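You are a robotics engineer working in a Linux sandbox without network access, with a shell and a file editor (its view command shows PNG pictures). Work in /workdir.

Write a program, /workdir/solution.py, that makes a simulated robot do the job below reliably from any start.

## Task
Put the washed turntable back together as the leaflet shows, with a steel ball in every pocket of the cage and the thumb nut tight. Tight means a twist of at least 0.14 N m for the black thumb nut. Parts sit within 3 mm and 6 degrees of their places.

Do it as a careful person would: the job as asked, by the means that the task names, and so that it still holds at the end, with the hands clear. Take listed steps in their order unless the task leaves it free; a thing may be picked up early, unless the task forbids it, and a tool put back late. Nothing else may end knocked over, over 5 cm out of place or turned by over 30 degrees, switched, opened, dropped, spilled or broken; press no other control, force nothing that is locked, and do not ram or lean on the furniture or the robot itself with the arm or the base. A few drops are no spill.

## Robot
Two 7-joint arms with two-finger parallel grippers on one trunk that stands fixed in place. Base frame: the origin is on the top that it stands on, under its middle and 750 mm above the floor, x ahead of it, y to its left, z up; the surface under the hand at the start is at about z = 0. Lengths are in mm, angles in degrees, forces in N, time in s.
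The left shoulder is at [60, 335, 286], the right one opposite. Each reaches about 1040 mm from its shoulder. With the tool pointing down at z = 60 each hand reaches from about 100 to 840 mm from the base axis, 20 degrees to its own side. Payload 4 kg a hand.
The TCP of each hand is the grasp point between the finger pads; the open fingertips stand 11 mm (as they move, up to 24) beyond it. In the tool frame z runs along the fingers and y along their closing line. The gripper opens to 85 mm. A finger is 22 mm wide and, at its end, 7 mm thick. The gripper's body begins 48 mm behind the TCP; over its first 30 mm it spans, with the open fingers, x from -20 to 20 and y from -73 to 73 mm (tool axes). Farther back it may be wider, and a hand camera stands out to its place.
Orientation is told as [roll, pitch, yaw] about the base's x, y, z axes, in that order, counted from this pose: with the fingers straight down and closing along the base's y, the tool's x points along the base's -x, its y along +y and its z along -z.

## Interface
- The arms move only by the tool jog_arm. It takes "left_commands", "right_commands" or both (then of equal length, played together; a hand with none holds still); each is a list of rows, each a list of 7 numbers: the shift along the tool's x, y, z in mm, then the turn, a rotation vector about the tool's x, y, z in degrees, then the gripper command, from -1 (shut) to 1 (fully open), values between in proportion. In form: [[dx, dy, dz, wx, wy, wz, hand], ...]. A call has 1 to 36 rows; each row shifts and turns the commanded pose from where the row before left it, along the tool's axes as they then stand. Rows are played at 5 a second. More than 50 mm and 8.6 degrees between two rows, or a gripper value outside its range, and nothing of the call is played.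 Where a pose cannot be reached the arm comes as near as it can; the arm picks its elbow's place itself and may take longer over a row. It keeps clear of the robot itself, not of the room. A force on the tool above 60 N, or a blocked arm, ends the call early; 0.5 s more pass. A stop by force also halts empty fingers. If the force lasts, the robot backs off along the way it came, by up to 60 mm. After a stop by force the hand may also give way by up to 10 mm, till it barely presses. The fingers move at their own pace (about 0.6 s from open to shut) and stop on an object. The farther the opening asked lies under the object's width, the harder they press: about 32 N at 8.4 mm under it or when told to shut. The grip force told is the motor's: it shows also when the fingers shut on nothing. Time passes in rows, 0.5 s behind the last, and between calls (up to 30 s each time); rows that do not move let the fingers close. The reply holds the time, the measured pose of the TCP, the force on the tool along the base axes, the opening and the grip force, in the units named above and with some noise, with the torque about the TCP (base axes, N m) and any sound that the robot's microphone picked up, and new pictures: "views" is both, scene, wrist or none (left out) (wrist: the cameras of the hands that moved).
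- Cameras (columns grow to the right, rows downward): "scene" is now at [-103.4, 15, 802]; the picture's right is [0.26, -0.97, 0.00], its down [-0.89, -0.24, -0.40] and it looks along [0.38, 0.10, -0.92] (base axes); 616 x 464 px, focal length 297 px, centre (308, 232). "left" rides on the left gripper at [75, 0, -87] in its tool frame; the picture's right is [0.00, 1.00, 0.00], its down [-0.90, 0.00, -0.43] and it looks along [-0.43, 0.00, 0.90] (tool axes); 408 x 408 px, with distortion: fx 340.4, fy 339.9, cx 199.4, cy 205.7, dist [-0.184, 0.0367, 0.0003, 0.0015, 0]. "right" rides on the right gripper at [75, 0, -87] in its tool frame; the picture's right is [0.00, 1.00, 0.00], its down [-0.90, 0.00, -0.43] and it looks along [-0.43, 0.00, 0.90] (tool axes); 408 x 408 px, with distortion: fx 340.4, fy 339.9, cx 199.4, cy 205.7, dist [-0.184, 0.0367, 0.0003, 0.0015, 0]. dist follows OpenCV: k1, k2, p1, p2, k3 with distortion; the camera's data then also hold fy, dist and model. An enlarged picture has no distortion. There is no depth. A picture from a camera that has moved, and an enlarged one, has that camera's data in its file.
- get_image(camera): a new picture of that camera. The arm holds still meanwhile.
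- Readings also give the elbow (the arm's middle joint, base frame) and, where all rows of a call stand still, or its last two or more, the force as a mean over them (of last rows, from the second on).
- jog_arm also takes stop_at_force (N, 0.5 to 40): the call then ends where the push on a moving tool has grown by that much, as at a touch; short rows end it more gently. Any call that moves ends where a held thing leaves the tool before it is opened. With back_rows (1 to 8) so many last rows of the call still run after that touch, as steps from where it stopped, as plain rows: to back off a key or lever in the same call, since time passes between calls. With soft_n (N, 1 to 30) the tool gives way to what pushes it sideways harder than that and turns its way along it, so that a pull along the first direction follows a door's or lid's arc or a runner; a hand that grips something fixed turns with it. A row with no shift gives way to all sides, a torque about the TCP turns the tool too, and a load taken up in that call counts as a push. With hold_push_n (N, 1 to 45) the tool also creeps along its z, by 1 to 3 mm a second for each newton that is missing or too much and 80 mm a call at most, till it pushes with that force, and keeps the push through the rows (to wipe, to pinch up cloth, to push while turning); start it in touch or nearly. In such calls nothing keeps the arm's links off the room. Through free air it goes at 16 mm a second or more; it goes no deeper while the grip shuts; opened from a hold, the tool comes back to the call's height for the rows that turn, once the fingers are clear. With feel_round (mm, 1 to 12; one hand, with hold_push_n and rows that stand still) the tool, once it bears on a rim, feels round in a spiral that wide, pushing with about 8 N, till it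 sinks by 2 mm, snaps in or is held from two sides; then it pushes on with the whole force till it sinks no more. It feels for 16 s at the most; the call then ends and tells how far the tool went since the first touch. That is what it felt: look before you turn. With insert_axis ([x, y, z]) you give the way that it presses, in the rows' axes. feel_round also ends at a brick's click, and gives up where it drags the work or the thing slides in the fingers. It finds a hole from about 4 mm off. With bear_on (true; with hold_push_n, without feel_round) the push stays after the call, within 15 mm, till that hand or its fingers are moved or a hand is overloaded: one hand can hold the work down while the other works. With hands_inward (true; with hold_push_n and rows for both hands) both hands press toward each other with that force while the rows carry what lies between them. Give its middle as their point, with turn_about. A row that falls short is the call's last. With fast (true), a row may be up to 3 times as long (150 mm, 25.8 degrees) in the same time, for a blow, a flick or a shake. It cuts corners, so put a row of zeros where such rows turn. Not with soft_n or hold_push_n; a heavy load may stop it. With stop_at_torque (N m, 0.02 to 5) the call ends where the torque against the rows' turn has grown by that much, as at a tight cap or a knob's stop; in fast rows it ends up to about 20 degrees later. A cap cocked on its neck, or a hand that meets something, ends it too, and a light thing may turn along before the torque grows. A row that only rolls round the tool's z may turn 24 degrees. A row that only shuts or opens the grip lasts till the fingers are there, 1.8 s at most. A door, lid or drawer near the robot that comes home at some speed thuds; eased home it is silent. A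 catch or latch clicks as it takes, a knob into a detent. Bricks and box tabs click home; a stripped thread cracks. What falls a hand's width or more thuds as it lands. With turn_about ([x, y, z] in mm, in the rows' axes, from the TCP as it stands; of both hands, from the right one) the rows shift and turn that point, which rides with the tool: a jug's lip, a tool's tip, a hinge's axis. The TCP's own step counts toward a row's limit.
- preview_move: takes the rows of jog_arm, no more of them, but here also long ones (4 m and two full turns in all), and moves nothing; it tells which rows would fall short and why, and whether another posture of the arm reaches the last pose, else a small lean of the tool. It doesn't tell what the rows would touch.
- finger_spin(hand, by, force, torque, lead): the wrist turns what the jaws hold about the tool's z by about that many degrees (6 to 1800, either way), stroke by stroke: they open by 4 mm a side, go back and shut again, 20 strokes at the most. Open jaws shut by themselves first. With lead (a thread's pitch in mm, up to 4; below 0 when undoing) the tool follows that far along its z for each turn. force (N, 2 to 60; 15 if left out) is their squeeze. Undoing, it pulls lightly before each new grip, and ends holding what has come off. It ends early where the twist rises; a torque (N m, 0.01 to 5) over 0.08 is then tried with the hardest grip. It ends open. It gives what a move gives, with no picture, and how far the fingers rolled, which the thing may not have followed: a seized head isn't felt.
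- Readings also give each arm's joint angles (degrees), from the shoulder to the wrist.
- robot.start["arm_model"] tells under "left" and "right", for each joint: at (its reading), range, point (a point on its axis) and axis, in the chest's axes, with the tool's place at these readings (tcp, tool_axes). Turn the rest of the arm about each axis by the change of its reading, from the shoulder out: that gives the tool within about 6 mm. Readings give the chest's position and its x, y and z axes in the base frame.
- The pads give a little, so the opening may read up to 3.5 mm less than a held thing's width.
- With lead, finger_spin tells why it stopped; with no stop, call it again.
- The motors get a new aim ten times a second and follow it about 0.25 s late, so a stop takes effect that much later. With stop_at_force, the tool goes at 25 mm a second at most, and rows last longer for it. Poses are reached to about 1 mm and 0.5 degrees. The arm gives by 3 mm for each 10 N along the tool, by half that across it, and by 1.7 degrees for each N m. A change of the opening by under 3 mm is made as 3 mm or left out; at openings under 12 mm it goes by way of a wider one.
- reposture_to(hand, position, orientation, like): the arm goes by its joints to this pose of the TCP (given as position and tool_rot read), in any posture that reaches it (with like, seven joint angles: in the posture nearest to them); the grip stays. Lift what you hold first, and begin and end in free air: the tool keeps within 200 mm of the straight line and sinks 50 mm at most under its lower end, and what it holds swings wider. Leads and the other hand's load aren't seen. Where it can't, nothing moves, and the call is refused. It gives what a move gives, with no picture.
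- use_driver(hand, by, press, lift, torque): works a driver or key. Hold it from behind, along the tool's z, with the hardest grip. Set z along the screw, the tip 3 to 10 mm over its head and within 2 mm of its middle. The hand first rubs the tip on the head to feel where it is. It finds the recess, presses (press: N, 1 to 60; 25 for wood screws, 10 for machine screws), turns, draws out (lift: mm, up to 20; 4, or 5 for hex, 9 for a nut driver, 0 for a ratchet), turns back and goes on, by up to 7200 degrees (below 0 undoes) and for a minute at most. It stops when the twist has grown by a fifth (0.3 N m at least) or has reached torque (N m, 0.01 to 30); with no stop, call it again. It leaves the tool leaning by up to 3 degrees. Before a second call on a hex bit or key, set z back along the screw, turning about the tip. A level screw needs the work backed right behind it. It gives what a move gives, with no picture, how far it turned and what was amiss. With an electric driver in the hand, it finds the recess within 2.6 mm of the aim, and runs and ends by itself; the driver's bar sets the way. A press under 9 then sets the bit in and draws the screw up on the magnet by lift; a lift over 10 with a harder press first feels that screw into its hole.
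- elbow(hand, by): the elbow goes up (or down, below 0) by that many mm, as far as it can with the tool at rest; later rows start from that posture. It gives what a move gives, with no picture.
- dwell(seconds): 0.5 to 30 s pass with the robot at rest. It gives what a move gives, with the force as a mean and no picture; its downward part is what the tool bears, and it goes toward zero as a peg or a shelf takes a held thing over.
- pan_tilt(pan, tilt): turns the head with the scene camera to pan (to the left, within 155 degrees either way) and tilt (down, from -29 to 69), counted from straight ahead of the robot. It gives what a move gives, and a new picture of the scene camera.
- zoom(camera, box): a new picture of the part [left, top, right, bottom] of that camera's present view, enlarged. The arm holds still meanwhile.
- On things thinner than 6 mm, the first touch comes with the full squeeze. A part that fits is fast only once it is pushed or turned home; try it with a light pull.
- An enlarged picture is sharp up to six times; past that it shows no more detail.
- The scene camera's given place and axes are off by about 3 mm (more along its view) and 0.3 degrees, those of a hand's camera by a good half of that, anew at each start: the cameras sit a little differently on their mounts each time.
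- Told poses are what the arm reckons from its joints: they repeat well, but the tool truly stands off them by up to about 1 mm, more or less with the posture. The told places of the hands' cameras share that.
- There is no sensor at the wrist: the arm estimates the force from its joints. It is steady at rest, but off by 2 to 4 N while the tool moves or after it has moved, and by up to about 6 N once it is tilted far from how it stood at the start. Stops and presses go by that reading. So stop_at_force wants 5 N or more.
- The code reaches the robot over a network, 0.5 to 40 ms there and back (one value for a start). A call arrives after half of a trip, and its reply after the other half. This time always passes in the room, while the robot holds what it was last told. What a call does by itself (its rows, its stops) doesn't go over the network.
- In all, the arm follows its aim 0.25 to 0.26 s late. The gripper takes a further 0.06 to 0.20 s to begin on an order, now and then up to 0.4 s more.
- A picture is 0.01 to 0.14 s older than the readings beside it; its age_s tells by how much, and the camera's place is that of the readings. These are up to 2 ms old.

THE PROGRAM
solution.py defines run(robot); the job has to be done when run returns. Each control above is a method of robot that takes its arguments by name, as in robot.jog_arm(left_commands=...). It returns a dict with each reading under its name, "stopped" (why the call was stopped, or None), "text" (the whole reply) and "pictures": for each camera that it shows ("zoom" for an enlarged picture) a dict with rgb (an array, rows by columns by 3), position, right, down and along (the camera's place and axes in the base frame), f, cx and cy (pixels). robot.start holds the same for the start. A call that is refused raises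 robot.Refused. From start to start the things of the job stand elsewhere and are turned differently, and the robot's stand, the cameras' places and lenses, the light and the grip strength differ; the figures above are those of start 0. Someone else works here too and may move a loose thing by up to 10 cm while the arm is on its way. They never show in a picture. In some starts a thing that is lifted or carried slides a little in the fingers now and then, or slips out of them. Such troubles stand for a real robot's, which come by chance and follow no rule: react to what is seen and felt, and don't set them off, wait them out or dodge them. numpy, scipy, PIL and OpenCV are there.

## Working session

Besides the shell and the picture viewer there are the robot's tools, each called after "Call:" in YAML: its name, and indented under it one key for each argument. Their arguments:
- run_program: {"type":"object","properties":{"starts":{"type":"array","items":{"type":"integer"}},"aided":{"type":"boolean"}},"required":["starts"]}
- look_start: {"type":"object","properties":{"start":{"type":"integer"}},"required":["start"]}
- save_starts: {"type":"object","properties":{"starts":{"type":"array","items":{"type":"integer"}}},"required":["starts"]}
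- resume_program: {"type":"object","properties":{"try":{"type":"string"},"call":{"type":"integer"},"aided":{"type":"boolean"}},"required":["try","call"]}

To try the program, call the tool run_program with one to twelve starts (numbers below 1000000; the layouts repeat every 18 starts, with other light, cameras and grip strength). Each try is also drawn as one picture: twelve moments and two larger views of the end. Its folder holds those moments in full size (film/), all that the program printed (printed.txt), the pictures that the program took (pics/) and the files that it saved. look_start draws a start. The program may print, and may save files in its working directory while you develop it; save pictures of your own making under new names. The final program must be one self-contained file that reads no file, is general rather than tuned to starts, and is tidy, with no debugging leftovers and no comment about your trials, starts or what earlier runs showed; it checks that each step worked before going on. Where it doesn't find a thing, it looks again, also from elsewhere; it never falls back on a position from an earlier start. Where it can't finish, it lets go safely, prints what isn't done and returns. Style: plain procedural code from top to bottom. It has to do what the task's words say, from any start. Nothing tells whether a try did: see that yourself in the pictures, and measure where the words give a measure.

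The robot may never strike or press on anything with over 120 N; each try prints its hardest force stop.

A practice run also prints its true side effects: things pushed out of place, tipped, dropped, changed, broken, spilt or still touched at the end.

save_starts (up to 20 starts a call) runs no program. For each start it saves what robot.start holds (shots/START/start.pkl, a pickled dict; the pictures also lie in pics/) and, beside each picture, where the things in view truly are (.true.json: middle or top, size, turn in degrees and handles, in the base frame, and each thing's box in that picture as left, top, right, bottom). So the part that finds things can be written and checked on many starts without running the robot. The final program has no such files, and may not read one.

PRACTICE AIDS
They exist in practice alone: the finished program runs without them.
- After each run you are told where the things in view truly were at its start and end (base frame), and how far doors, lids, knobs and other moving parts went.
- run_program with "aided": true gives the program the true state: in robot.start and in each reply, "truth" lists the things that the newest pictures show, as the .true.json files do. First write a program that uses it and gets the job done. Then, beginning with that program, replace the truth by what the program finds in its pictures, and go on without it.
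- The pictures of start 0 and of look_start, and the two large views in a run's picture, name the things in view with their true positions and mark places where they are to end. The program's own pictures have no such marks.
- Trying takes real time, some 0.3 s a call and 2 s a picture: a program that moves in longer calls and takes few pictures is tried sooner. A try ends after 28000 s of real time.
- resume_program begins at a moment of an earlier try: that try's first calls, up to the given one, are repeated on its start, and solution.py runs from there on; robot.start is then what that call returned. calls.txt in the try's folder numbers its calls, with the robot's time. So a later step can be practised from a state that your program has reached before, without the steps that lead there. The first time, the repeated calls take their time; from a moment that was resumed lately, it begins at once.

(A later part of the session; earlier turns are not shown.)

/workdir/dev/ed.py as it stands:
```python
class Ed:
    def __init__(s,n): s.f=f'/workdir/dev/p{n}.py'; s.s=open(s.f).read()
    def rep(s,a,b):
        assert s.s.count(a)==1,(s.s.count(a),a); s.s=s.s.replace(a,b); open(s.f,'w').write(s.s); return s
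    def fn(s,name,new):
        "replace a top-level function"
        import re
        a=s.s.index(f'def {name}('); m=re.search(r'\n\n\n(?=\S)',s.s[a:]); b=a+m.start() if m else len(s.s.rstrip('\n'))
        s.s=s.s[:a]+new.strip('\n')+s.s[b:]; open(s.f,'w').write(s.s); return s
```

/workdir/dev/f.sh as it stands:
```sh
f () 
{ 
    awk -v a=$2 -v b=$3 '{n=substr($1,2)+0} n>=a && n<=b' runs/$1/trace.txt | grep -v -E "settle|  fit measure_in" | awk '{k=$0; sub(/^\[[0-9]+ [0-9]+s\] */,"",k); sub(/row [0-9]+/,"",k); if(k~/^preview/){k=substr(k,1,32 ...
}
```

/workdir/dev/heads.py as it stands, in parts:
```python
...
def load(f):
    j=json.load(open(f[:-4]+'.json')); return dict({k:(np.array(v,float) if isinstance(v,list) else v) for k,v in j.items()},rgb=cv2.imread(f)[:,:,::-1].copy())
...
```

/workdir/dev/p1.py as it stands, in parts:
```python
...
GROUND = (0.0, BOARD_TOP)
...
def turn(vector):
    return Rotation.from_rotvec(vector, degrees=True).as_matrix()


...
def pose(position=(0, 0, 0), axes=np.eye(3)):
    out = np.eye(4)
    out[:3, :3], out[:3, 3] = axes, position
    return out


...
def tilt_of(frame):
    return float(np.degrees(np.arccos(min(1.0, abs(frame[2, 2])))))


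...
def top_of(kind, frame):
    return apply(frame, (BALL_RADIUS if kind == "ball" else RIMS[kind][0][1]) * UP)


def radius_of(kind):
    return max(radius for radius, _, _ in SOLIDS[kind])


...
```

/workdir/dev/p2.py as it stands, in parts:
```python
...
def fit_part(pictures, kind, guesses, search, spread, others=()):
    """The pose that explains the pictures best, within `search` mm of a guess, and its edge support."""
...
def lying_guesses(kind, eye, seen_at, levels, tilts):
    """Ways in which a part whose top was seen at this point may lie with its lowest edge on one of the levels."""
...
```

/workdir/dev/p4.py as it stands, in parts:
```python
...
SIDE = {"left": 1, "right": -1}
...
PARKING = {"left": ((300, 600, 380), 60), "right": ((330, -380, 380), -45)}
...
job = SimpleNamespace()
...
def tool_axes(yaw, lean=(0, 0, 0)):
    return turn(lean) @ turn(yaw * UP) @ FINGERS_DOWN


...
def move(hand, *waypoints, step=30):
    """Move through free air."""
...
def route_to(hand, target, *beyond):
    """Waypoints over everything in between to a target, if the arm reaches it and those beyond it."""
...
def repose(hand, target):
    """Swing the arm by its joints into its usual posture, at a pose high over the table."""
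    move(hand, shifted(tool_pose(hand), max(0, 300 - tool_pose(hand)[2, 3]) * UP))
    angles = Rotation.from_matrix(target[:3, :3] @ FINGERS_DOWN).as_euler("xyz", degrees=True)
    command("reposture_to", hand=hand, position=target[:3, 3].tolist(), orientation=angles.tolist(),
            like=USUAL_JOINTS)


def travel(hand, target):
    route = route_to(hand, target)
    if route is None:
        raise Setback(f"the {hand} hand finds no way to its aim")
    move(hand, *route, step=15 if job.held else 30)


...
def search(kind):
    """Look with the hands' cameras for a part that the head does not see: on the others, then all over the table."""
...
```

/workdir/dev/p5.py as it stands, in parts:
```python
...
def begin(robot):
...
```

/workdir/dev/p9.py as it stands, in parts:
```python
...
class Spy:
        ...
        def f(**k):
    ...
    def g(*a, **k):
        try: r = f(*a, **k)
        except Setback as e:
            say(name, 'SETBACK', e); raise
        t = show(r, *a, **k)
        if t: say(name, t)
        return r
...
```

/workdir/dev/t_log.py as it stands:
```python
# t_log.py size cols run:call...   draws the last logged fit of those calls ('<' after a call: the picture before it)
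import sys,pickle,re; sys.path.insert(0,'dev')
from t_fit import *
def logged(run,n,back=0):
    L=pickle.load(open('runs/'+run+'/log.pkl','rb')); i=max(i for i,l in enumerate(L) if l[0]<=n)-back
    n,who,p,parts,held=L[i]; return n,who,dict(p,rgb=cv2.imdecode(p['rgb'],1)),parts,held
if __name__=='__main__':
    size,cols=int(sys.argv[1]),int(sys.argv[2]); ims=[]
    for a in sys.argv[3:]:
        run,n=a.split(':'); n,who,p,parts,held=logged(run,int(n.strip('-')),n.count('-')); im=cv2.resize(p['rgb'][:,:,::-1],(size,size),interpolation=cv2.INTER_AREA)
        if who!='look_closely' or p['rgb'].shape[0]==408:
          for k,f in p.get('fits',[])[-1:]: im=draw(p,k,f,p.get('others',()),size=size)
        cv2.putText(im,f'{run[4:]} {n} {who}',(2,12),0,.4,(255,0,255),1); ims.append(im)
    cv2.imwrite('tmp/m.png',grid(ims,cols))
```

```bash
cd /workdir && cat > /tmp/e.py <<'E'
import sys; sys.path.insert(0,'dev')
from ed import Ed
e=Ed(2)
e.fn('fit_lying','''
def slant_guesses(kind, frame, slants):
    """A part's pose swung about the middle of its top by each of these rotation vectors."""
    pivot = top_of(kind, frame)
    return [pose(pivot, turn(slant)) @ pose(-pivot) @ frame for slant in slants]


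def fit_lying(pictures, kind, seen_at, levels, others):
    """The pose of a loose part and its edge support; it counts as flat unless a slant fits better."""
    eye, spin = pictures[0]["position"], 20 if kind == "cage" else 0.01
    frame, support = fit_part(pictures, kind, lying_guesses(kind, eye, seen_at, levels, [0]), 4,
                              (20, 20, 0.3, 0.1, 0.1, spin), others)
    if kind == "ball":
        return frame, support
    small, spread = radius_of(kind) < 20, (20, 20, 4, 15, 15, spin)
    tilts = (12, 25, 38) if small else (8, 18) if kind in ("cage", "hub") else ()
    aslant, better = fit_part(pictures, kind, lying_guesses(kind, eye, seen_at, levels, tilts) + [frame], 4,
                              spread, others)
    if small:  # a small part's top fits under many slants; only a fine search brings its lower edge into line
        slants = [(x, y, 0) for x, y in product(range(-44, 45, 4), repeat=2) if np.hypot(x, y) < 48]
        upright = pose(top_of(kind, aslant) - top_of(kind, np.eye(4)))
        aslant, better = fit_part(pictures, kind, slant_guesses(kind, upright, slants) + [aslant], 0.8, spread, others)
    if better > support + 0.03 and tilt_of(aslant) > (5 if small else 1.5):
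        return aslant, better
    return frame, support
''')
E
cp dev/p2.py tmp/p2_old.py; python3 /tmp/e.py
cat > dev/t_pairs.py <<'E'
# re-fit the logged close looks with the old and the new fit_lying
import sys,pickle,glob,time,re
import numpy as np, cv2
old={}; exec(open('dev/p1.py').read()+open('tmp/p2_old.py').read(),old)
exec(open('dev/p1.py').read()+open('dev/p2.py').read())
kinds=sys.argv[1].split(',')
for d in sorted(sum([glob.glob(f'runs/{r}*') for r in sys.argv[2:]],[])):
    L=pickle.load(open(d+'/log.pkl','rb'))
    for a,b in zip(L,L[1:]):
        if a[1]==b[1]=='look_closely' and b[2].get('fits') and b[2]['fits'][0][0] in kinds and 0<b[0]-a[0]<5:
            kind,f0=b[2]['fits'][-1]; P=[dict(x[2],rgb=cv2.imdecode(x[2]['rgb'],1)) for x in (a,b)]
            top=top_of(kind,f0); out=[]
            for fn in (old['fit_lying'],fit_lying):
                t=time.time(); f,s=fn(P,kind,top,GROUND,b[3]); out.append(f"{np.round(f[:3,3],1)} t{tilt_of(f):.0f} s{s:.2f} {time.time()-t:.1f}s")
            print(d[5:],b[0],kind,' | '.join(out),flush=True)
E
python3 dev/t_pairs.py nut 021_start4 022_start9 025_start40 025_start45 025_start37 021_start1 023_start22 023_start27
```

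```text
021_start1 334 nut [ 5.411e+02 -1.245e+02  1.000e-01] t0 s0.89 0.8s | [ 5.411e+02 -1.245e+02  1.000e-01] t0 s0.89 2.1s
021_start4 373 nut [ 193.9 -148.6    8.8] t40 s0.90 0.8s | [ 193.9 -148.7    8.8] t40 s0.90 2.1s
022_start9 408 nut [192.4  50.6   7.6] t35 s0.87 0.8s | [192.4  50.6   7.6] t35 s0.87 2.2s
025_start37 385 nut [ 541.  -122.7    0. ] t0 s0.88 0.9s | [ 541.  -122.7    0. ] t0 s0.88 2.1s
025_start40 376 nut [ 195.2 -147.6    8.8] t41 s0.85 0.8s | [ 194.8 -148.     8.5] t39 s0.86 2.0s
025_start40 417 nut [ 194.  -147.8   10. ] t38 s0.79 0.8s | [ 194.  -147.8   10. ] t38 s0.79 2.1s
025_start45 373 nut [193.5  51.8   7.8] t37 s0.85 0.8s | [192.9  52.3   7.5] t34 s0.86 2.1s
```

```bash
cd /workdir && cat > dev/t_pairs.py <<'E'
# re-fit the logged close looks with the old and the new fit_lying
import sys,pickle,glob,time,re
import numpy as np, cv2
np.set_printoptions(precision=1,suppress=True)
old={}; exec(open('dev/p1.py').read()+open('tmp/p2_old.py').read(),old)
exec(open('dev/p1.py').read()+open('dev/p2.py').read())
kinds=sys.argv[1].split(','); rng=np.random.default_rng(0)
for d in sorted(sum([glob.glob(f'runs/{r}') for r in sys.argv[2:]],[])):
    L=pickle.load(open(d+'/log.pkl','rb'))
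    for a,b in zip(L,L[1:]):
        if a[1]==b[1]=='look_closely' and b[2].get('fits') and b[2]['fits'][0][0] in kinds and 0<b[0]-a[0]<5:
            kind,f0=b[2]['fits'][-1]; P=[dict(x[2],rgb=cv2.imdecode(x[2]['rgb'],1)) for x in (a,b)]
            tops=top_of(kind,f0)+rng.normal(0,1.2,(6,3))
            for fn in (old['fit_lying'],fit_lying):
                print(d[5:],b[0],kind,' '.join(f"t{tilt_of(f):.0f}/z{f[2,3]:.1f}/s{s:.2f}" for f,s in [fn(P,kind,t,GROUND,b[3]) for t in tops]),flush=True)
E
python3 dev/t_pairs.py nut 021_start4 022_start9 025_start40 025_start45
```

```text
021_start4 373 nut t40/z8.8/s0.89 t40/z8.8/s0.90 t40/z8.8/s0.90 t40/z8.8/s0.90 t40/z8.8/s0.90 t40/z8.8/s0.90
021_start4 373 nut t40/z8.8/s0.90 t40/z8.8/s0.90 t40/z8.8/s0.90 t40/z8.8/s0.90 t40/z8.8/s0.90 t40/z8.8/s0.90
022_start9 408 nut t35/z7.6/s0.87 t35/z7.6/s0.87 t35/z7.6/s0.87 t35/z7.6/s0.87 t35/z7.6/s0.87 t35/z7.5/s0.87
022_start9 408 nut t35/z7.6/s0.87 t35/z7.6/s0.87 t35/z7.6/s0.88 t35/z7.6/s0.87 t35/z7.6/s0.87 t35/z7.6/s0.87
025_start40 376 nut t41/z8.8/s0.86 t40/z8.8/s0.86 t40/z8.7/s0.86 t41/z8.8/s0.85 t40/z8.7/s0.85 t40/z8.8/s0.85
025_start40 376 nut t39/z8.5/s0.86 t39/z8.5/s0.86 t39/z8.5/s0.86 t39/z8.5/s0.87 t39/z8.5/s0.86 t39/z8.5/s0.87
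025_start40 417 nut t41/z9.8/s0.72 t40/z10.0/s0.73 t38/z10.0/s0.79 t38/z10.0/s0.79 t38/z10.3/s0.79 t38/z10.1/s0.80
025_start40 417 nut t38/z10.2/s0.81 t38/z10.1/s0.81 t38/z10.2/s0.79 t38/z10.3/s0.81 t38/z10.2/s0.80 t38/z10.1/s0.78
025_start45 373 nut t37/z7.9/s0.85 t37/z7.9/s0.84 t36/z7.8/s0.86 t35/z7.6/s0.87 t36/z7.7/s0.88 t37/z7.8/s0.85
025_start45 373 nut t33/z7.4/s0.86 t34/z7.6/s0.86 t35/z7.7/s0.86 t34/z7.5/s0.86 t34/z7.6/s0.85 t33/z7.4/s0.85
```

```bash
cd /workdir && cat > tmp/t1.py <<'E'
import sys,pickle,glob,time,re
import numpy as np, cv2
np.set_printoptions(precision=1,suppress=True)
old={}; exec(open('dev/p1.py').read()+open('tmp/p2_old.py').read()+open('dev/p3.py').read(),old)
exec(open('dev/p1.py').read()+open('dev/p2.py').read()+open('dev/p3.py').read())
L={l[0]:l for l in pickle.load(open('runs/025_start40/log.pkl','rb'))}
for i,j in ((373,376),(414,417)):
  a,b=L[i],L[j]; P=[dict(x[2],rgb=cv2.imdecode(x[2]['rgb'],1)) for x in (a,b)]
  print([ (p['position'],p['tool'][:3,3]) for p in P])
  show=lambda f,s: f"{f[:3,3]} top {top_of('nut',f)} t{tilt_of(f):.0f} axis {f[:2,2]*57} s{s:.2f}"
  for G in (old,globals()):
    f,s=G['find_parts'](P[0],'nut',b[3],near=(np.array([183.1,-150.4,2.8]),30))[0]; print('first ',show(f,s))
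    print('both  ',show(*G['fit_lying'](P,'nut',top_of('nut',f),GROUND,b[3])))
    print('second',show(*G['fit_lying'](P[1:],'nut',top_of('nut',f),GROUND,b[3])))
E
python3 tmp/t1.py; python3 -c "
import json,glob
for f in sorted(glob.glob('/workdir/shots/40/pics/*scene*.true.json'))[:1]:
    print([t for t in json.load(open(f))['things'] if 'nut' in t['name']])"; grep calibrate runs/025_start40/trace.txt | grep -v fit
```

```text
[(array([  86.1, -161.1,  231.3]), array([ 139.6, -107.5,  144.1])), (array([ 143.5, -201.5,  167.1]), array([ 196.5, -147.5,   80.1]))]
first  [ 195.8 -147.5    8. ] top [ 186.6 -147.5   18.5] t41 axis [-37.6  -0.2] s0.89
both   [ 195.2 -147.6    8.8] top [ 186.1 -147.6   19.4] t40 axis [-36.9   0.2] s0.86
second [ 194.7 -148.     8.6] top [ 185.8 -147.8   19.5] t39 axis [-36.1   0.9] s0.85
first  [ 195.9 -147.4    7.7] top [ 186.7 -147.5   18.2] t41 axis [-37.5  -0.4] s0.89
both   [ 195.2 -147.6    8.8] top [ 186.1 -147.6   19.5] t41 axis [-37.2  -0. ] s0.86
second [ 194.6 -148.2    9.1] top [ 185.7 -148.    19.9] t40 axis [-36.3   0.8] s0.87
[(array([  95. , -113.5,  234.1]), array([167.5, -93.2, 146.7])), (array([ 122.4, -167.9,  167.5]), array([ 195. , -148.4,   80.3]))]
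first  [ 195.6 -148.3    8.7] top [ 186.4 -148.6   19.2] t41 axis [-37.5  -1.2] s0.82
both   [ 191.2 -147.9    7.3] top [ 185.5 -148.3   20.1] t24 axis [-23.4  -1.8] s0.73
second [ 194.4 -148.2    9.4] top [ 185.3 -148.2   20. ] t41 axis [-37.2   0.1] s0.81
first  [ 195.7 -148.4    8.5] top [ 186.5 -148.7   19. ] t41 axis [-37.4  -1.2] s0.83
both   [ 194.9 -148.    10. ] top [ 185.7 -148.4   20.6] t41 axis [-37.2  -1.4] s0.75
second [ 194.5 -148.2    9.5] top [ 185.3 -148.2   20. ] t41 axis [-37.4  -0.1] s0.82
[{'name': 'black thumb nut', 'centre': [190.0, -148.0, 14.0], 'size': [29.0, 29.0, 14.0], 'yaw': -94.0, 'tilt': 40, 'foot_top_z': [-1.0, 30.0], 'box': [412, 299, 424, 312]}]
[33 38s] calibrate left [0.3, 0.59, 0.03, 0.02, -0.06, -0.43] foot [355.4 144.7  10. ]
[47 62s] calibrate right [1.78, 1.32, -3.33, 0.02, -0.02, 0.14] foot [354.8 144.5  10. ]
[47 62s] calibrate_cameras head [-3.7 -5.3  8.4] CHECKPOINT 47 cal
```

```bash
cd /workdir && . dev/f.sh; f 025_start29 470 540 260; cat runs/025_start29/printed.txt | head; tail -22 runs/025_start29/calls.txt | tr '\n' ';'; cat dev/fk.py | head -40
```

```text
[475 621s] twist_of_roll 0.17 [0.18, 0.15, 0.19, 0.28, 0.22, 0.27, 0.13, 0.09, 0.03]
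[477 624s] tighten CHECKPOINT 477 tighten()
[481 629s]     reposture_to STOP  []
[484 637s]   fit fit_foot foot [356.3 142.7  10.1] t0.0 s0.98 moved [ 0.8 -0.8  0.1]
[487 642s] choose right [327.2 449.2  57.8] [ 64.3 -30.    0.  -25. ]
[490 649s]   fit pick_plate plate [352.9 504.    9.9] t0.2 s0.99 moved [ 0.1 -0.  -0.1]
[491 653s] feel_to left 0.8 err [-0.4  1.4  0.8] right [300.8, 394.9, 79.4] [71.3, 0.0, -25.0] F[-3.6, -0.3, -0.5] T[0.21, 0.11, -0.27] gap 41.6/0.1 J[72, 63, -5, 99, -13, -54, 99]
[496 660s] feel_to left 0.7 err [-0.  -0.6  0.5] right [327.2, 448.6, 58.1] [71.3, 0.0, -25.0] F[-4.1, -1.3, -2.4] T[0.29, -0.02, -0.18] gap 41.6/0.1 J[72, 69, -5, 85, -13, -46, 100]
[497 661s]   closed 15.1 37.1 [-1.8, 0.1, 8.5]
[498 665s] check_grip right [326.8, 448.5, 146.3] [87.1, -0.1, -25.1] F[-4.3, 0.0, -3.5] T[-0.19, 0.34, -0.45] gap 9.9/38.9 J[72, 67, -4, 88, -10, -64, 98]
[498 665s] pick_plate CHECKPOINT 498 pick_plate()
[499 665s] choose right [366.8  83.4 107. ] [88.6 15.6  0.  10. ]
[503 676s] check_grip right [367.9, 83.2, 161.1] [89.8, 0.3, 10.2] F[-5.0, -1.0, -4.6] T[0.2, 0.33, -0.53] gap 9.9/38.9 J[24, 63, 10, 116, 81, -98, 88]
[504 676s]   fit put_plate_on plate [357.8 142.2 112.2] t1.6 s0.91 moved [ 0.8 -0.   0.3]
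[506 678s] check_grip right [365.3, 83.1, 154.2] [90.6, -1.2, 10.2] F[-4.1, -0.2, -2.2] T[-0.21, 0.26, -0.36] gap 9.9/39.0 J[24, 65, 10, 116, 81, -99, 91]
[507 678s]   fit put_plate_on plate [355.8 143.3 105.5] t0.1 s0.91 moved [-0.6  0.3 -0.7]
[509 678s]   fit fit_foot foot [355.9 143.1  10. ] t0.0 s0.99 moved [-0.5  0.3  0. ]
[510 684s] feel_to left 0.4 err [1.1 0.7 0.4] right [366.7, 83.3, 106.3] [90.9, -1.1, 9.9] F[-3.7, -0.2, -0.5] T[0.39, 0.4, -0.22] gap 9.9/38.6 J[24, 72, 9, 112, 80, -100, 94]
[513 688s]   fit height_on_spindle plate [356.5 142.6  57.8] t0.4 s0.98 moved [ 0.2 -0.1 -0.2]
[513 688s] inspect 11 fitted CHECKPOINT 513 inspect
The turntable is together; the nut took a twist of 0.24 N m.
Setback: it found no way there; nothing moved
Setback: it found no way there; nothing moved
Setback: it found no way there; nothing moved
499 664.9 s preview_move;500 665.0 s preview_move;501 671.3 s jog_arm;502 671.3 s preview_move;503 676.1 s jog_arm;504 676.1 s zoom;505 676.9 s jog_arm;506 677.6 s jog_arm;507 677.6 s zoom;508 678.4 s jog_arm;509 678.4 s zoom;510 683.5 s jog_arm;511 685.7 s jog_arm;512 688.0 s jog_arm;513 688.0 s zoom;514 688.1 s preview_move;515 692.9 s jog_arm;516 692.9 s preview_move;517 699.3 s jog_arm;518 700.0 s jog_arm;519 700.7 s jog_arm;520 701.5 s jog_arm;import pickle,numpy as np
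from scipy.spatial.transform import Rotation as R
np.set_printoptions(precision=0,suppress=True,linewidth=200)
M=pickle.load(open('/workdir/shots/3/start.pkl','rb'))['arm_model']
def fk(hand,q):
    m=M[hand]; P=np.array(m['point']+[m['tcp']],float); A=np.array(m['axis'],float)
    for i in range(7):
        r=R.from_rotvec(A[i]/np.linalg.norm(A[i])*(q[i]-m['at'][i]),degrees=True).as_matrix()
        P[i+1:]=(P[i+1:]-P[i])@r.T+P[i]; A[i+1:]=A[i+1:]@r.T
    return P+[0,0,286]
if __name__=='__main__':
    for q in ([37,86,-53,80,0,-45,146],[36,89,-55,81,16,-54,140],[86,81,37,84,-12,-63,58],[94,78,34,107,-16,-80,58],[75,68,18,99,2,-60,72],[-8,71,-30,115,97,-62,91],[-18,78,-43,115,104,-48,88],[14,65,0,117,87,-91,93],[0,72,2,114,101,-92,98]):
        P=fk('right',q); print(q,'elbow',P[3],'j5',P[4],'wrist',P[5],'j7',P[6],'tcp',P[7])
```

View /workdir/runs/025_start29/film.png

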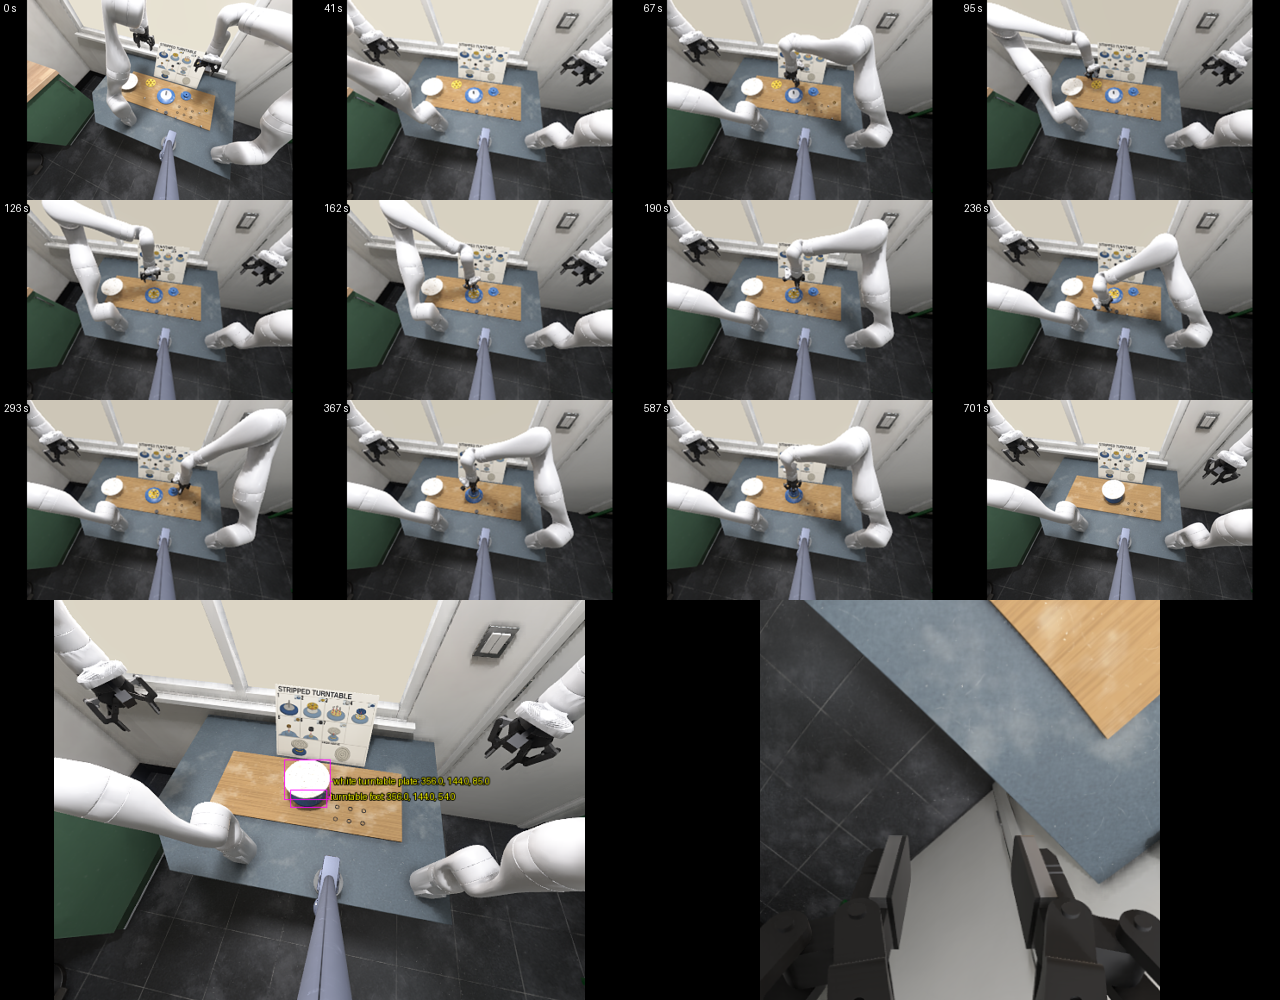

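```bash
cd /workdir && python3 - <<'E'
import pickle,glob,numpy as np
for s in sorted(int(d.split('/')[1]) for d in glob.glob('shots/*')):
    st=pickle.load(open(f'shots/{s}/start.pkl','rb'))
    out=[]
    for h in ('left','right'):
        j=np.round(st[h+'_joint angles']).astype(int)
        if min(j[1],j[5],j[6])<3 or abs(j[0])>40: out.append(f"{h} {j.tolist()} at {np.round(st[h+'_position']).astype(int).tolist()} {np.round(st[h+'_tool_rot']).astype(int).tolist()}")
    if out: print(s,out)
E
. dev/f.sh; f 025_start37 560 660 230 | grep -v find_tipped | head -80
```

```text
1 ['left [-51, 32, -88, 87, 32, 92, 144] at [441, 319, 348] [0, 0, 0]', 'right [43, 20, -3, 86, 1, 74, 134] at [376, -15, 287] [0, 0, 0]']
2 ['left [-56, 35, -95, 89, 35, 94, 142] at [428, 335, 350] [0, 0, 0]']
7 ['left [-52, 31, -100, 97, 31, 89, 130] at [379, 261, 338] [0, 0, 0]']
15 ['right [115, -40, 77, 101, 39, 90, 138] at [413, -354, 307] [0, 0, 0]']
20 ['left [26, 22, 55, 95, -19, 73, -148] at [466, 419, 270] [0, 0, 0]']
29 ['left [29, 24, 52, 82, -19, 83, -157] at [505, 371, 319] [0, 0, 0]']
33 ['right [18, 28, 50, 88, -22, 74, -144] at [502, -447, 259] [0, 0, 0]']
37 ['left [58, 22, 83, 105, -22, 74, -149] at [416, 351, 276] [0, 0, 0]', 'right [44, 19, -1, 79, 0, 82, 135] at [376, -15, 332] [0, 0, 0]']
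38 ['left [12, 29, 56, 78, -24, 85, -138] at [504, 498, 313] [0, 0, 0]', 'right [44, 20, -1, 80, 0, 80, 134] at [376, -10, 321] [0, 0, 0]']
44 ['right [-41, 39, -84, 91, 38, 85, 135] at [466, -280, 286] [0, 0, 0]']
[561 734s] choose right [412.3 450.4  57.7] [ 61.5 -35.5   0.  -30. ]
[564 740s]   fit pick_plate plate [442.2 501.6   9.8] t0.2 s1.00 moved [-0.3 -1.2 -0.2]
[565 745s] feel_to left 0.0 err [ 0.2 -0.   0. ] right [381.3, 395.8, 78.4] [71.0, 0.3, -30.1] F[-3.7, 0.5, 1.6] T[-0.01, -0.14, -0.64] gap 42.0/0.0 J[75, 64, 8, 92, -11, -47, 86]
[570 752s] feel_to left -0.2 err [ 0.8 -0.4 -0.7] right [412.7, 448.7, 56.7] [70.9, -0.2, -30.1] F[-4.3, -0.5, 1.5] T[-0.13, 0.05, -0.7] gap 42.0/0.0 J[74, 71, 10, 77, -12, -38, 87]
[571 753s]   closed 17.7 19.4 [-2.2, 2.2, 8.1]
[572 757s] check_grip right [411.5, 448.0, 147.8] [87.7, -0.3, -29.8] F[-4.5, 0.9, -1.6] T[-0.39, 0.1, -0.86] gap 10.1/22.0 J[75, 70, 11, 82, -12, -57, 86]
[572 757s] pick_plate CHECKPOINT 572 pick_plate()
[573 757s] choose right [365.9  84.  107. ] [88.6 15.6  0.  10. ]
[577 769s] check_grip right [365.0, 83.9, 161.4] [89.8, 0.3, 10.0] F[-1.8, 0.9, 2.5] T[-0.81, -0.02, -0.48] gap 11.2/22.1 J[25, 63, 11, 117, 80, -100, 88]
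[578 769s]   fit put_plate_on plate [373.5 156.7 112.2] t0.1 s0.27 moved [19.2 13.7 -0. ]
[581 773s]     jog_arm STOP stopped in row 17 (right hand): FORCE []
[581 777s] feel_to left 8.0 err [ 0.9 -0.5  8. ] right [412.8, 448.6, 65.4] [71.6, 0.0, -30.1] F[-2.8, 1.4, 3.8] T[-0.08, -0.26, -0.82] gap 11.6/21.5 J[75, 70, 12, 78, -11, -38, 84]
[583 779s] feel_to left 0.7 err [ 0.3 -0.3  0.6] right [412.2, 448.8, 58.0] [71.2, -0.3, -29.7] F[-4.4, 0.6, 2.4] T[-0.19, -0.04, -0.68] gap 40.1/0.1 J[75, 71, 12, 78, -10, -38, 84]
[585 782s] put_back ok
[599 796s] survey foot [355.4 143.4  10. ] plate[465.5 537.3  10. ] t0.0 CHECKPOINT 599 survey
[602 802s]   fit height_on_spindle plate [355.4 143.3  59.1] t0.2 s0.00 moved [-0.  -0.1  1.1]
[602 802s] inspect 10 fitted CHECKPOINT 602 inspect
[605 803s]   fit fit_foot foot [355.3 143.6  10. ] t0.0 s0.97 moved [-0.1  0.2 -0. ]
[608 808s] choose right [435.2 484.9  57.7] [ 61.5 -35.5   0.  -30. ]
[611 815s]   fit pick_plate plate [464.7 535.7   9.7] t0.1 s1.00 moved [-0.8 -1.5 -0.3]
[612 819s] feel_to left 1.4 err [-0.3  1.1  1.4] right [403.3, 431.1, 79.7] [71.2, 0.1, -29.9] F[-3.4, 0.9, 2.4] T[-0.2, 0.15, -0.75] gap 40.1/0.0 J[83, 69, 25, 84, -6, -38, 69]
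[615 825s] feel_to left -1.2 err [0.5 1.3 0.3] right [434.9, 484.6, 57.6] [71.4, -0.2, -30.4] F[-3.2, 1.0, 2.2] T[-0.17, 0.13, -0.59] gap 40.1/0.0 J[80, 76, 26, 67, -9, -29, 69]
[616 826s]   closed 16.3 19.6 [-1.8, 3.2, 8.7]
[617 830s] check_grip right [434.9, 482.2, 147.0] [87.4, 0.2, -30.1] F[-4.8, 1.2, -0.8] T[-0.43, 0.15, -0.79] gap 10.1/22.6 J[83, 75, 30, 72, -16, -47, 71]
[617 830s] pick_plate CHECKPOINT 617 pick_plate()
[618 830s] choose right [365.8  84.2 107. ] [88.6 15.6  0.  10. ]
[620 830s]     jog_arm STOP stopped in row 8 (right hand): the held thing left the tool; the commanded pose is now the measured one []
[620 832s] move SETBACK the right arm was stopped: stopped in row 8 (right hand): the held thing left the tool; the commanded pose is now the measured one
[620 832s] LOST plate right [419.1, 392.2, 156.3] [84.7, 0.0, -21.2] F[-4.1, 0.9, 2.1] T[-0.35, -0.05, -0.84] gap 0.0/17.8 J[78, 67, 29, 94, 6, -65, 61]
[623 836s] put_back ok
[629 845s]     reposture_to STOP  []
[639 859s] survey foot [355.3 143.6  10. ] plate[486.7 560.1  22.9] t35.4 CHECKPOINT 639 survey
[641 868s]     reposture_to STOP  []
[644 874s]   fit height_on_spindle plate [355.4 143.6  58.2] t0.4 s0.06 moved [0.  0.1 0.2]
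[644 874s] inspect 10 fitted CHECKPOINT 644 inspect
[646 875s]     reposture_to STOP  []
[649 877s]   fit fit_foot foot [355.5 143.6  10. ] t0.0 s0.97 moved [0.1 0.1 0. ]
[652 882s]    preview row 23: joint 4 at its end (1 is at the shoulder); short by 11.0 mm and 0.0
```

```bash
cd /workdir && python3 - <<'E'
import re,glob
for d in sorted(glob.glob('runs/02[0125]_start*')):
    try: L=open(d+'/trace.txt').read().split('\n')
    except: continue
    out=[];first=False
    for l in L:
        m=re.search(r'check_grip right (\[.*?\]) (\[.*?\]).*gap ([\d.]+)/([\d.]+)',l)
        if m: g=(m[3],m[4],m[2])
        if 'pick_plate CHECKPOINT' in l: out.append(f'| lift {g[0]}/{g[1]}'); first=True
        m=re.search(r'fit put_plate_on plate .* t([\d.]+) s([\d.-]+) moved (.*)',l)
        if m and first: out.append(f'over {g[0]} t{m[1]} s{m[2]} {m[3]}'); first=False
        if 'LOST' in l or 'left the tool' in l and 'STOP' in l: out.append(l.split('] ',1)[1].strip()[:32])
    print(d[5:],' '.join(out))
E
```

```text
020_start1 
020_start2 
020_start3 
020_start4 
020_start5 
020_start6 
020_start7 
020_start8 
021_start1 | lift 9.9/26.1 over 9.9 t1.4 s0.91 [ 0.2  4.4 -1.2]
021_start2 | lift 10.0/31.7 over 10.0 t1.4 s0.90 [-4.9  5.8 -1. ]
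021_start3 | lift 10.0/27.5 over 10.0 t1.7 s0.90 [-1.7  3.5 -0.9]
021_start4 | lift 10.0/39.3 over 10.0 t1.1 s0.92 [-2.7  8.   0.2]
021_start5 | lift 9.9/26.9 over 9.9 t1.4 s0.92 [ 2.1  6.1 -0.9]
021_start6 | lift 10.1/36.4 over 10.1 t1.4 s0.92 [-1.3  3.6 -1.1]
021_start7 | lift 9.9/24.3 over 9.9 t1.8 s0.91 [-0.7  4.3 -0.8]
021_start8 | lift 9.9/41.5 over 9.9 t1.5 s0.92 [-1.5  6.4 -0.4]
022_start10 jog_arm STOP stopped in row 3 (l LOST hub left [104.3, -129.3, 53 | lift 9.9/29.9 over 9.9 t1.4 s0.91 [-0.6  4.3 -0.9]
022_start11 | lift 10.0/41.7 over 10.0 t1.6 s0.94 [-0.3  4.1  0.2]
022_start12 | lift 10.0/21.0 over 10.0 t1.4 s0.92 [-0.7  3.8 -1.3]
022_start13 | lift 9.9/34.5 over 9.9 t1.0 s0.95 [-3.   4.5  0.2]
022_start14 LOST nut right [539.6, -150.4, 2 | lift 10.0/29.7 over 10.0 t1.3 s0.93 [-0.9  2.9  0.1]
022_start16 | lift 10.0/23.0 over 10.0 t1.2 s0.94 [ 0.2  2.3 -0.7]
022_start17 | lift 10.1/42.8 over 10.1 t1.3 s0.93 [-1.   3.9 -0.5]
022_start9 jog_arm STOP stopped in row 12 ( LOST plate right [426.3, 361.4, 
025_start20 | lift 10.0/31.4 over 10.0 t0.9 s0.92 [ 0.   1.6 -0.2]
025_start29 | lift 9.9/38.9 over 9.9 t1.6 s0.91 [ 0.8 -0.   0.3]
025_start33 | lift 9.9/43.0 over 9.9 t1.3 s0.36 [-17.2   5.2   0.5] | lift 9.9/43.2 over 9.9 t1.4 s0.92 [-0.5 -0.3 -0.1]
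025_start36 | lift 10.1/35.7 over 10.1 t1.0 s0.92 [ 0.1  0.5 -0.5]
025_start37 jog_arm STOP stopped in row 3 (r LOST collar right [138.3, 69.9,  | lift 10.1/22.0 over 11.2 t0.1 s0.27 [19.2 13.7 -0. ] | lift 10.1/22.6 jog_arm STOP stopped in row 8 (r LOST plate right [419.1, 392.2, 
025_start39 LOST collar right [282.6, -131.1 | lift 10.0/36.3 over 10.0 t0.6 s0.92 [ 0.3  0.4 -0.8]
025_start40 
025_start45 | lift 10.0/35.9 over 10.0 t1.1 s0.92 [ 0.1 -0.5 -0.4]
```

```bash
cd /workdir && python3 dev/t_log.py 330 4 025_start37:578 025_start37:621 $(grep "fit put_plate_on" runs/025_start33/trace.txt | head -1 | sed 's/\[\([0-9]*\).*/025_start33:\1/') && python3 - <<'E'
import cv2,numpy as np,glob
a=cv2.imread('/workdir/tmp/m.png'); f=cv2.imread('/workdir/runs/025_start37/film.png')
b=f[600:1000,50:590]; b=cv2.resize(b,None,fx=330/400,fy=330/400)
a=np.hstack([a[:,:990],b]); cv2.imwrite('/workdir/tmp/m.png',a)
E
. dev/f.sh; f 025_start37 650 900 150 | grep -v find_tipped | awk '{k=$0; sub(/^\[[0-9]+ [0-9]+s\] */,"",k); sub(/row [0-9]+/,"",k); k=substr(k,1,40); if(!(k in s)) print; s[k]=1}' | head -20
```

```text
[652 882s]    preview row 23: joint 4 at its end (1 is at the shoulder); short by 11.0 mm and 0.0
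   (+15 like it)
[667 882s] choose SETBACK no hand can get there
[667 882s] pick_plate SETBACK no hand can get there
[669 884s]     reposture_to STOP  []
[679 885s] survey foot [355.5 143.6  10. ] plate[486.5 560.4  22.7] t35.3 CHECKPOINT 679 survey
[684 901s]   fit height_on_spindle plate [355.4 143.7  58.8] t0.5 s0.02 moved [-0.   0.   0.8]
[684 901s] inspect 10 fitted CHECKPOINT 684 inspect
[689 904s]   fit fit_foot foot [355.7 143.6  10. ] t0.0 s0.97 moved [ 0.3 -0.  -0. ]
[719 912s] survey foot [355.7 143.6  10. ] plate[479.6 555.1  30.7] t35.4 CHECKPOINT 719 survey
[724 928s]   fit height_on_spindle plate [355.7 143.6  57.9] t0.1 s-0.01 moved [ 0.   0.  -0.1]
[724 928s] inspect 10 fitted CHECKPOINT 724 inspect
[729 931s]   fit fit_foot foot [355.6 143.5  10. ] t0.0 s0.97 moved [-0.1 -0.1  0. ]
   (+19 like it)
[763 940s] survey foot [355.6 143.5  10. ] plate[478.9 554.7  31.3] t35.4 CHECKPOINT 763 survey
[768 954s]   fit height_on_spindle plate [355.6 143.4  58. ] t0.4 s0.04 moved [-0.  -0.1 -0. ]
[768 954s] inspect 10 fitted CHECKPOINT 768 inspect
[773 957s]   fit fit_foot foot [355.5 143.5  10. ] t0.0 s0.98 moved [-0.1 -0.1  0. ]
```

View /workdir/tmp/m.png

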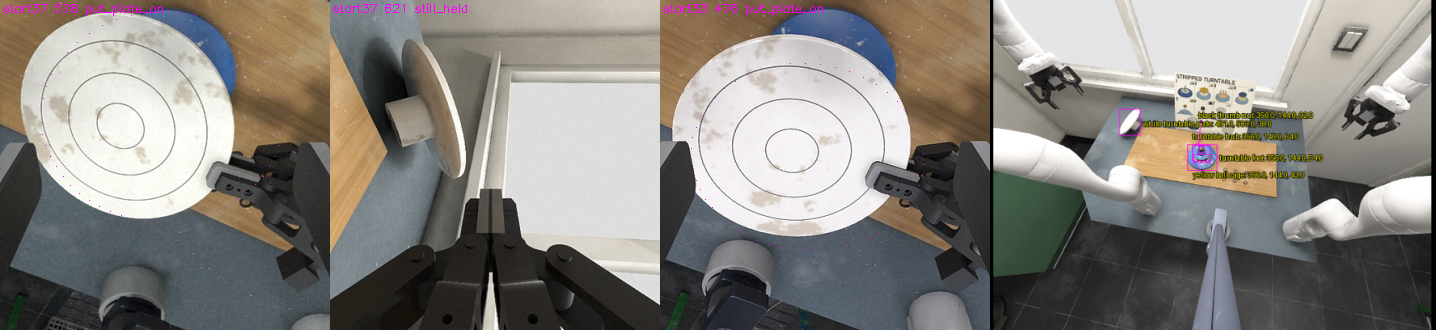

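```bash
cd /workdir && cat > tmp/x_park.py <<'E'
def test(robot):
    begin(robot)
    J=lambda h: np.round(job.readings[h+'_joint angles']).astype(int).tolist()
    for hand in SIDE:
        position, yaw = PARKING[hand]; target = pose(position, tool_axes(yaw)); out=[hand[0],J(hand)]
        route = route_to(hand, target)
        if route: move(hand,*route,step=45); out+=['routed',J(hand)]
        repose(hand,target); out+=['reposed',J(hand)]
        travel(hand,pose([356,144,200],tool_axes(30*SIDE[hand]))); travel(hand,target); out+=['back',J(hand)]
        print(*out)
E
python3 dev/build.py dev tmp/x_park.py
```

```text
built 1490 lines; long: []
```

Call:
run_program:
  starts: [15,29,1]

```text
start 15: the program ran to its end; ended at 36 s after 16 calls; force stops 0; side effects: none; picture: runs/026_start15/film.png
truly, at the start (base frame, mm): turntable foot middle [346.0, 49.0, 54.0], turned -90.0 degrees; yellow ball cage middle [198.0, 289.0, 17.0], turned 54.0 degrees; steel ball middle [276.0, -200.0, 18.0], turned 29.0 degrees; steel ball middle [435.0, -288.0, 18.0], turned -70.0 degrees; steel ball middle [187.0, -68.0, 18.0], turned -12.0 degrees; steel ball middle [505.0, -192.0, 18.0], turned -114.0 degrees; steel ball middle [357.0, -287.0, 18.0], turned -170.0 degrees; turntable hub middle [411.0, -111.0, 22.0], turned -90.0 degrees; brass collar middle [324.0, -170.0, 14.0], turned 177.0 degrees; white turntable plate middle [391.0, 405.0, 37.0], turned 88.0 degrees; black thumb nut middle [452.0, -238.0, 17.0], turned -95.0 degrees; turntable leaflet middle [620.0, 30.0, 133.0], turned -90.0 degrees; turntable ware board middle [346.0, 49.0, 6.0], turned -90.0 degrees
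truly, at the end (base frame, mm): turntable foot middle [346.0, 49.0, 54.0], turned -90.0 degrees; yellow ball cage middle [198.0, 289.0, 17.0], turned 54.0 degrees; steel ball middle [276.0, -200.0, 18.0], turned 29.0 degrees; steel ball middle [435.0, -288.0, 18.0], turned -70.0 degrees; steel ball middle [187.0, -68.0, 18.0], turned -12.0 degrees; steel ball middle [505.0, -192.0, 18.0], turned -114.0 degrees; steel ball middle [357.0, -287.0, 18.0], turned -170.0 degrees; turntable hub middle [411.0, -111.0, 22.0], turned -90.0 degrees; brass collar middle [324.0, -170.0, 14.0], turned 177.0 degrees; white turntable plate middle [391.0, 405.0, 37.0], turned 88.0 degrees; black thumb nut middle [452.0, -238.0, 17.0], turned -95.0 degrees
l [15, 36, -27, 61, 16, 87, 141] routed [-44, 6, 5, 86, -1, 87, 169] reposed [-61, 7, -14, 86, 2, 88, 167] back [-66, 8, -20, 86, 2, 87, 166]
r [115, -40, 77, 101, 39, 90, 138] routed [85, -28, 59, 100, 24, 95, 109] reposed [-44, -5, -30, 97, -2, 88, 150] back [-48, -6, -32, 98, -3, 87, 151]

start 29: the program ran to its end; ended at 47 s after 16 calls; force stops 0; side effects: none; picture: runs/026_start29/film.png
truly, at the start (base frame, mm): turntable foot middle [356.0, 144.0, 54.0], turned -90.0 degrees; yellow ball cage middle [440.0, 324.0, 17.0], turned 171.0 degrees; steel ball middle [405.0, -70.0, 18.0], turned 32.0 degrees; turntable hub middle [421.0, -16.0, 22.0], turned -90.0 degrees; brass collar middle [344.0, -201.0, 14.0], turned -139.0 degrees; white turntable plate middle [354.0, 505.0, 37.0], turned 82.0 degrees; black thumb nut middle [210.0, 93.0, 17.0], turned 42.0 degrees; turntable leaflet middle [627.0, 123.0, 133.0], turned -90.0 degrees; turntable ware board middle [356.0, 144.0, 6.0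], turned -90.0 degrees
truly, at the end (base frame, mm): turntable foot middle [356.0, 144.0, 54.0], turned -90.0 degrees; yellow ball cage middle [440.0, 324.0, 17.0], turned 171.0 degrees; turntable hub middle [421.0, -16.0, 22.0], turned -90.0 degrees; brass collar middle [344.0, -201.0, 14.0], turned -139.0 degrees; white turntable plate middle [354.0, 505.0, 37.0], turned 82.0 degrees; black thumb nut middle [210.0, 93.0, 17.0], turned 42.0 degrees
l [29, 24, 52, 82, -19, 83, -157] routed [15, 16, 85, 88, -16, 91, -171] reposed [-60, 7, -14, 86, 2, 87, 166] back [-62, 7, -16, 85, 2, 88, 166]
r [22, 25, -18, 79, 8, 77, 140] routed [-7, -5, 3, 98, 0, 87, 145] reposed [-46, -6, -30, 97, -3, 87, 150] back [-46, -6, -31, 97, -3, 87, 151]

start 1: the program ran to its end; ended at 35 s after 16 calls; force stops 0; side effects: none; picture: runs/026_start1/film.png
truly, at the start (base frame, mm): turntable foot middle [356.0, 144.0, 54.0], turned -90.0 degrees; yellow ball cage middle [243.0, 342.0, 17.0], turned 178.0 degrees; steel ball middle [289.0, -189.0, 18.0], turned 5.0 degrees; steel ball middle [483.0, -131.0, 18.0], turned 127.0 degrees; steel ball middle [432.0, -94.0, 18.0], turned -165.0 degrees; steel ball middle [324.0, -181.0, 18.0], turned -60.0 degrees; turntable hub middle [427.0, -3.0, 22.0], turned -111.0 degrees; brass collar middle [138.0, 69.0, 4.0], turned 128.0 degrees; white turntable plate middle [443.0, 501.0, 37.0], turned 12.0 degrees; black thumb nut middle [541.0, -124.0, 7.0], turned -50.0 degrees; turntable ware board middle [356.0, 144.0, 6.0], turned -90.0 degrees; turntable leaflet middle [620.0, 130.0, 133.0], turned -90.0 degrees
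truly, at the end (base frame, mm): turntable foot middle [356.0, 144.0, 54.0], turned -90.0 degrees; yellow ball cage middle [243.0, 342.0, 17.0], turned 178.0 degrees; steel ball middle [483.0, -131.0, 18.0], turned 127.0 degrees; steel ball middle [432.0, -94.0, 18.0], turned -165.0 degrees; steel ball middle [324.0, -181.0, 18.0], turned -60.0 degrees; turntable hub middle [427.0, -3.0, 22.0], turned -111.0 degrees; brass collar middle [138.0, 69.0, 4.0], turned 128.0 degrees; white turntable plate middle [443.0, 501.0, 37.0], turned 12.0 degrees; black thumb nut middle [541.0, -124.0, 7.0], turned -50.0 degrees
l [-51, 32, -88, 87, 32, 92, 144] routed [-104, 30, -93, 85, 30, 96, 135] reposed [-65, 7, -19, 86, 2, 87, 166] back [-62, 7, -15, 86, 1, 87, 167]
r [43, 20, -3, 86, 1, 74, 134] routed [13, -6, 21, 99, 2, 87, 143] reposed [-47, -6, -32, 97, -3, 87, 151] back [-47, -5, -32, 97, -3, 87, 150]
```

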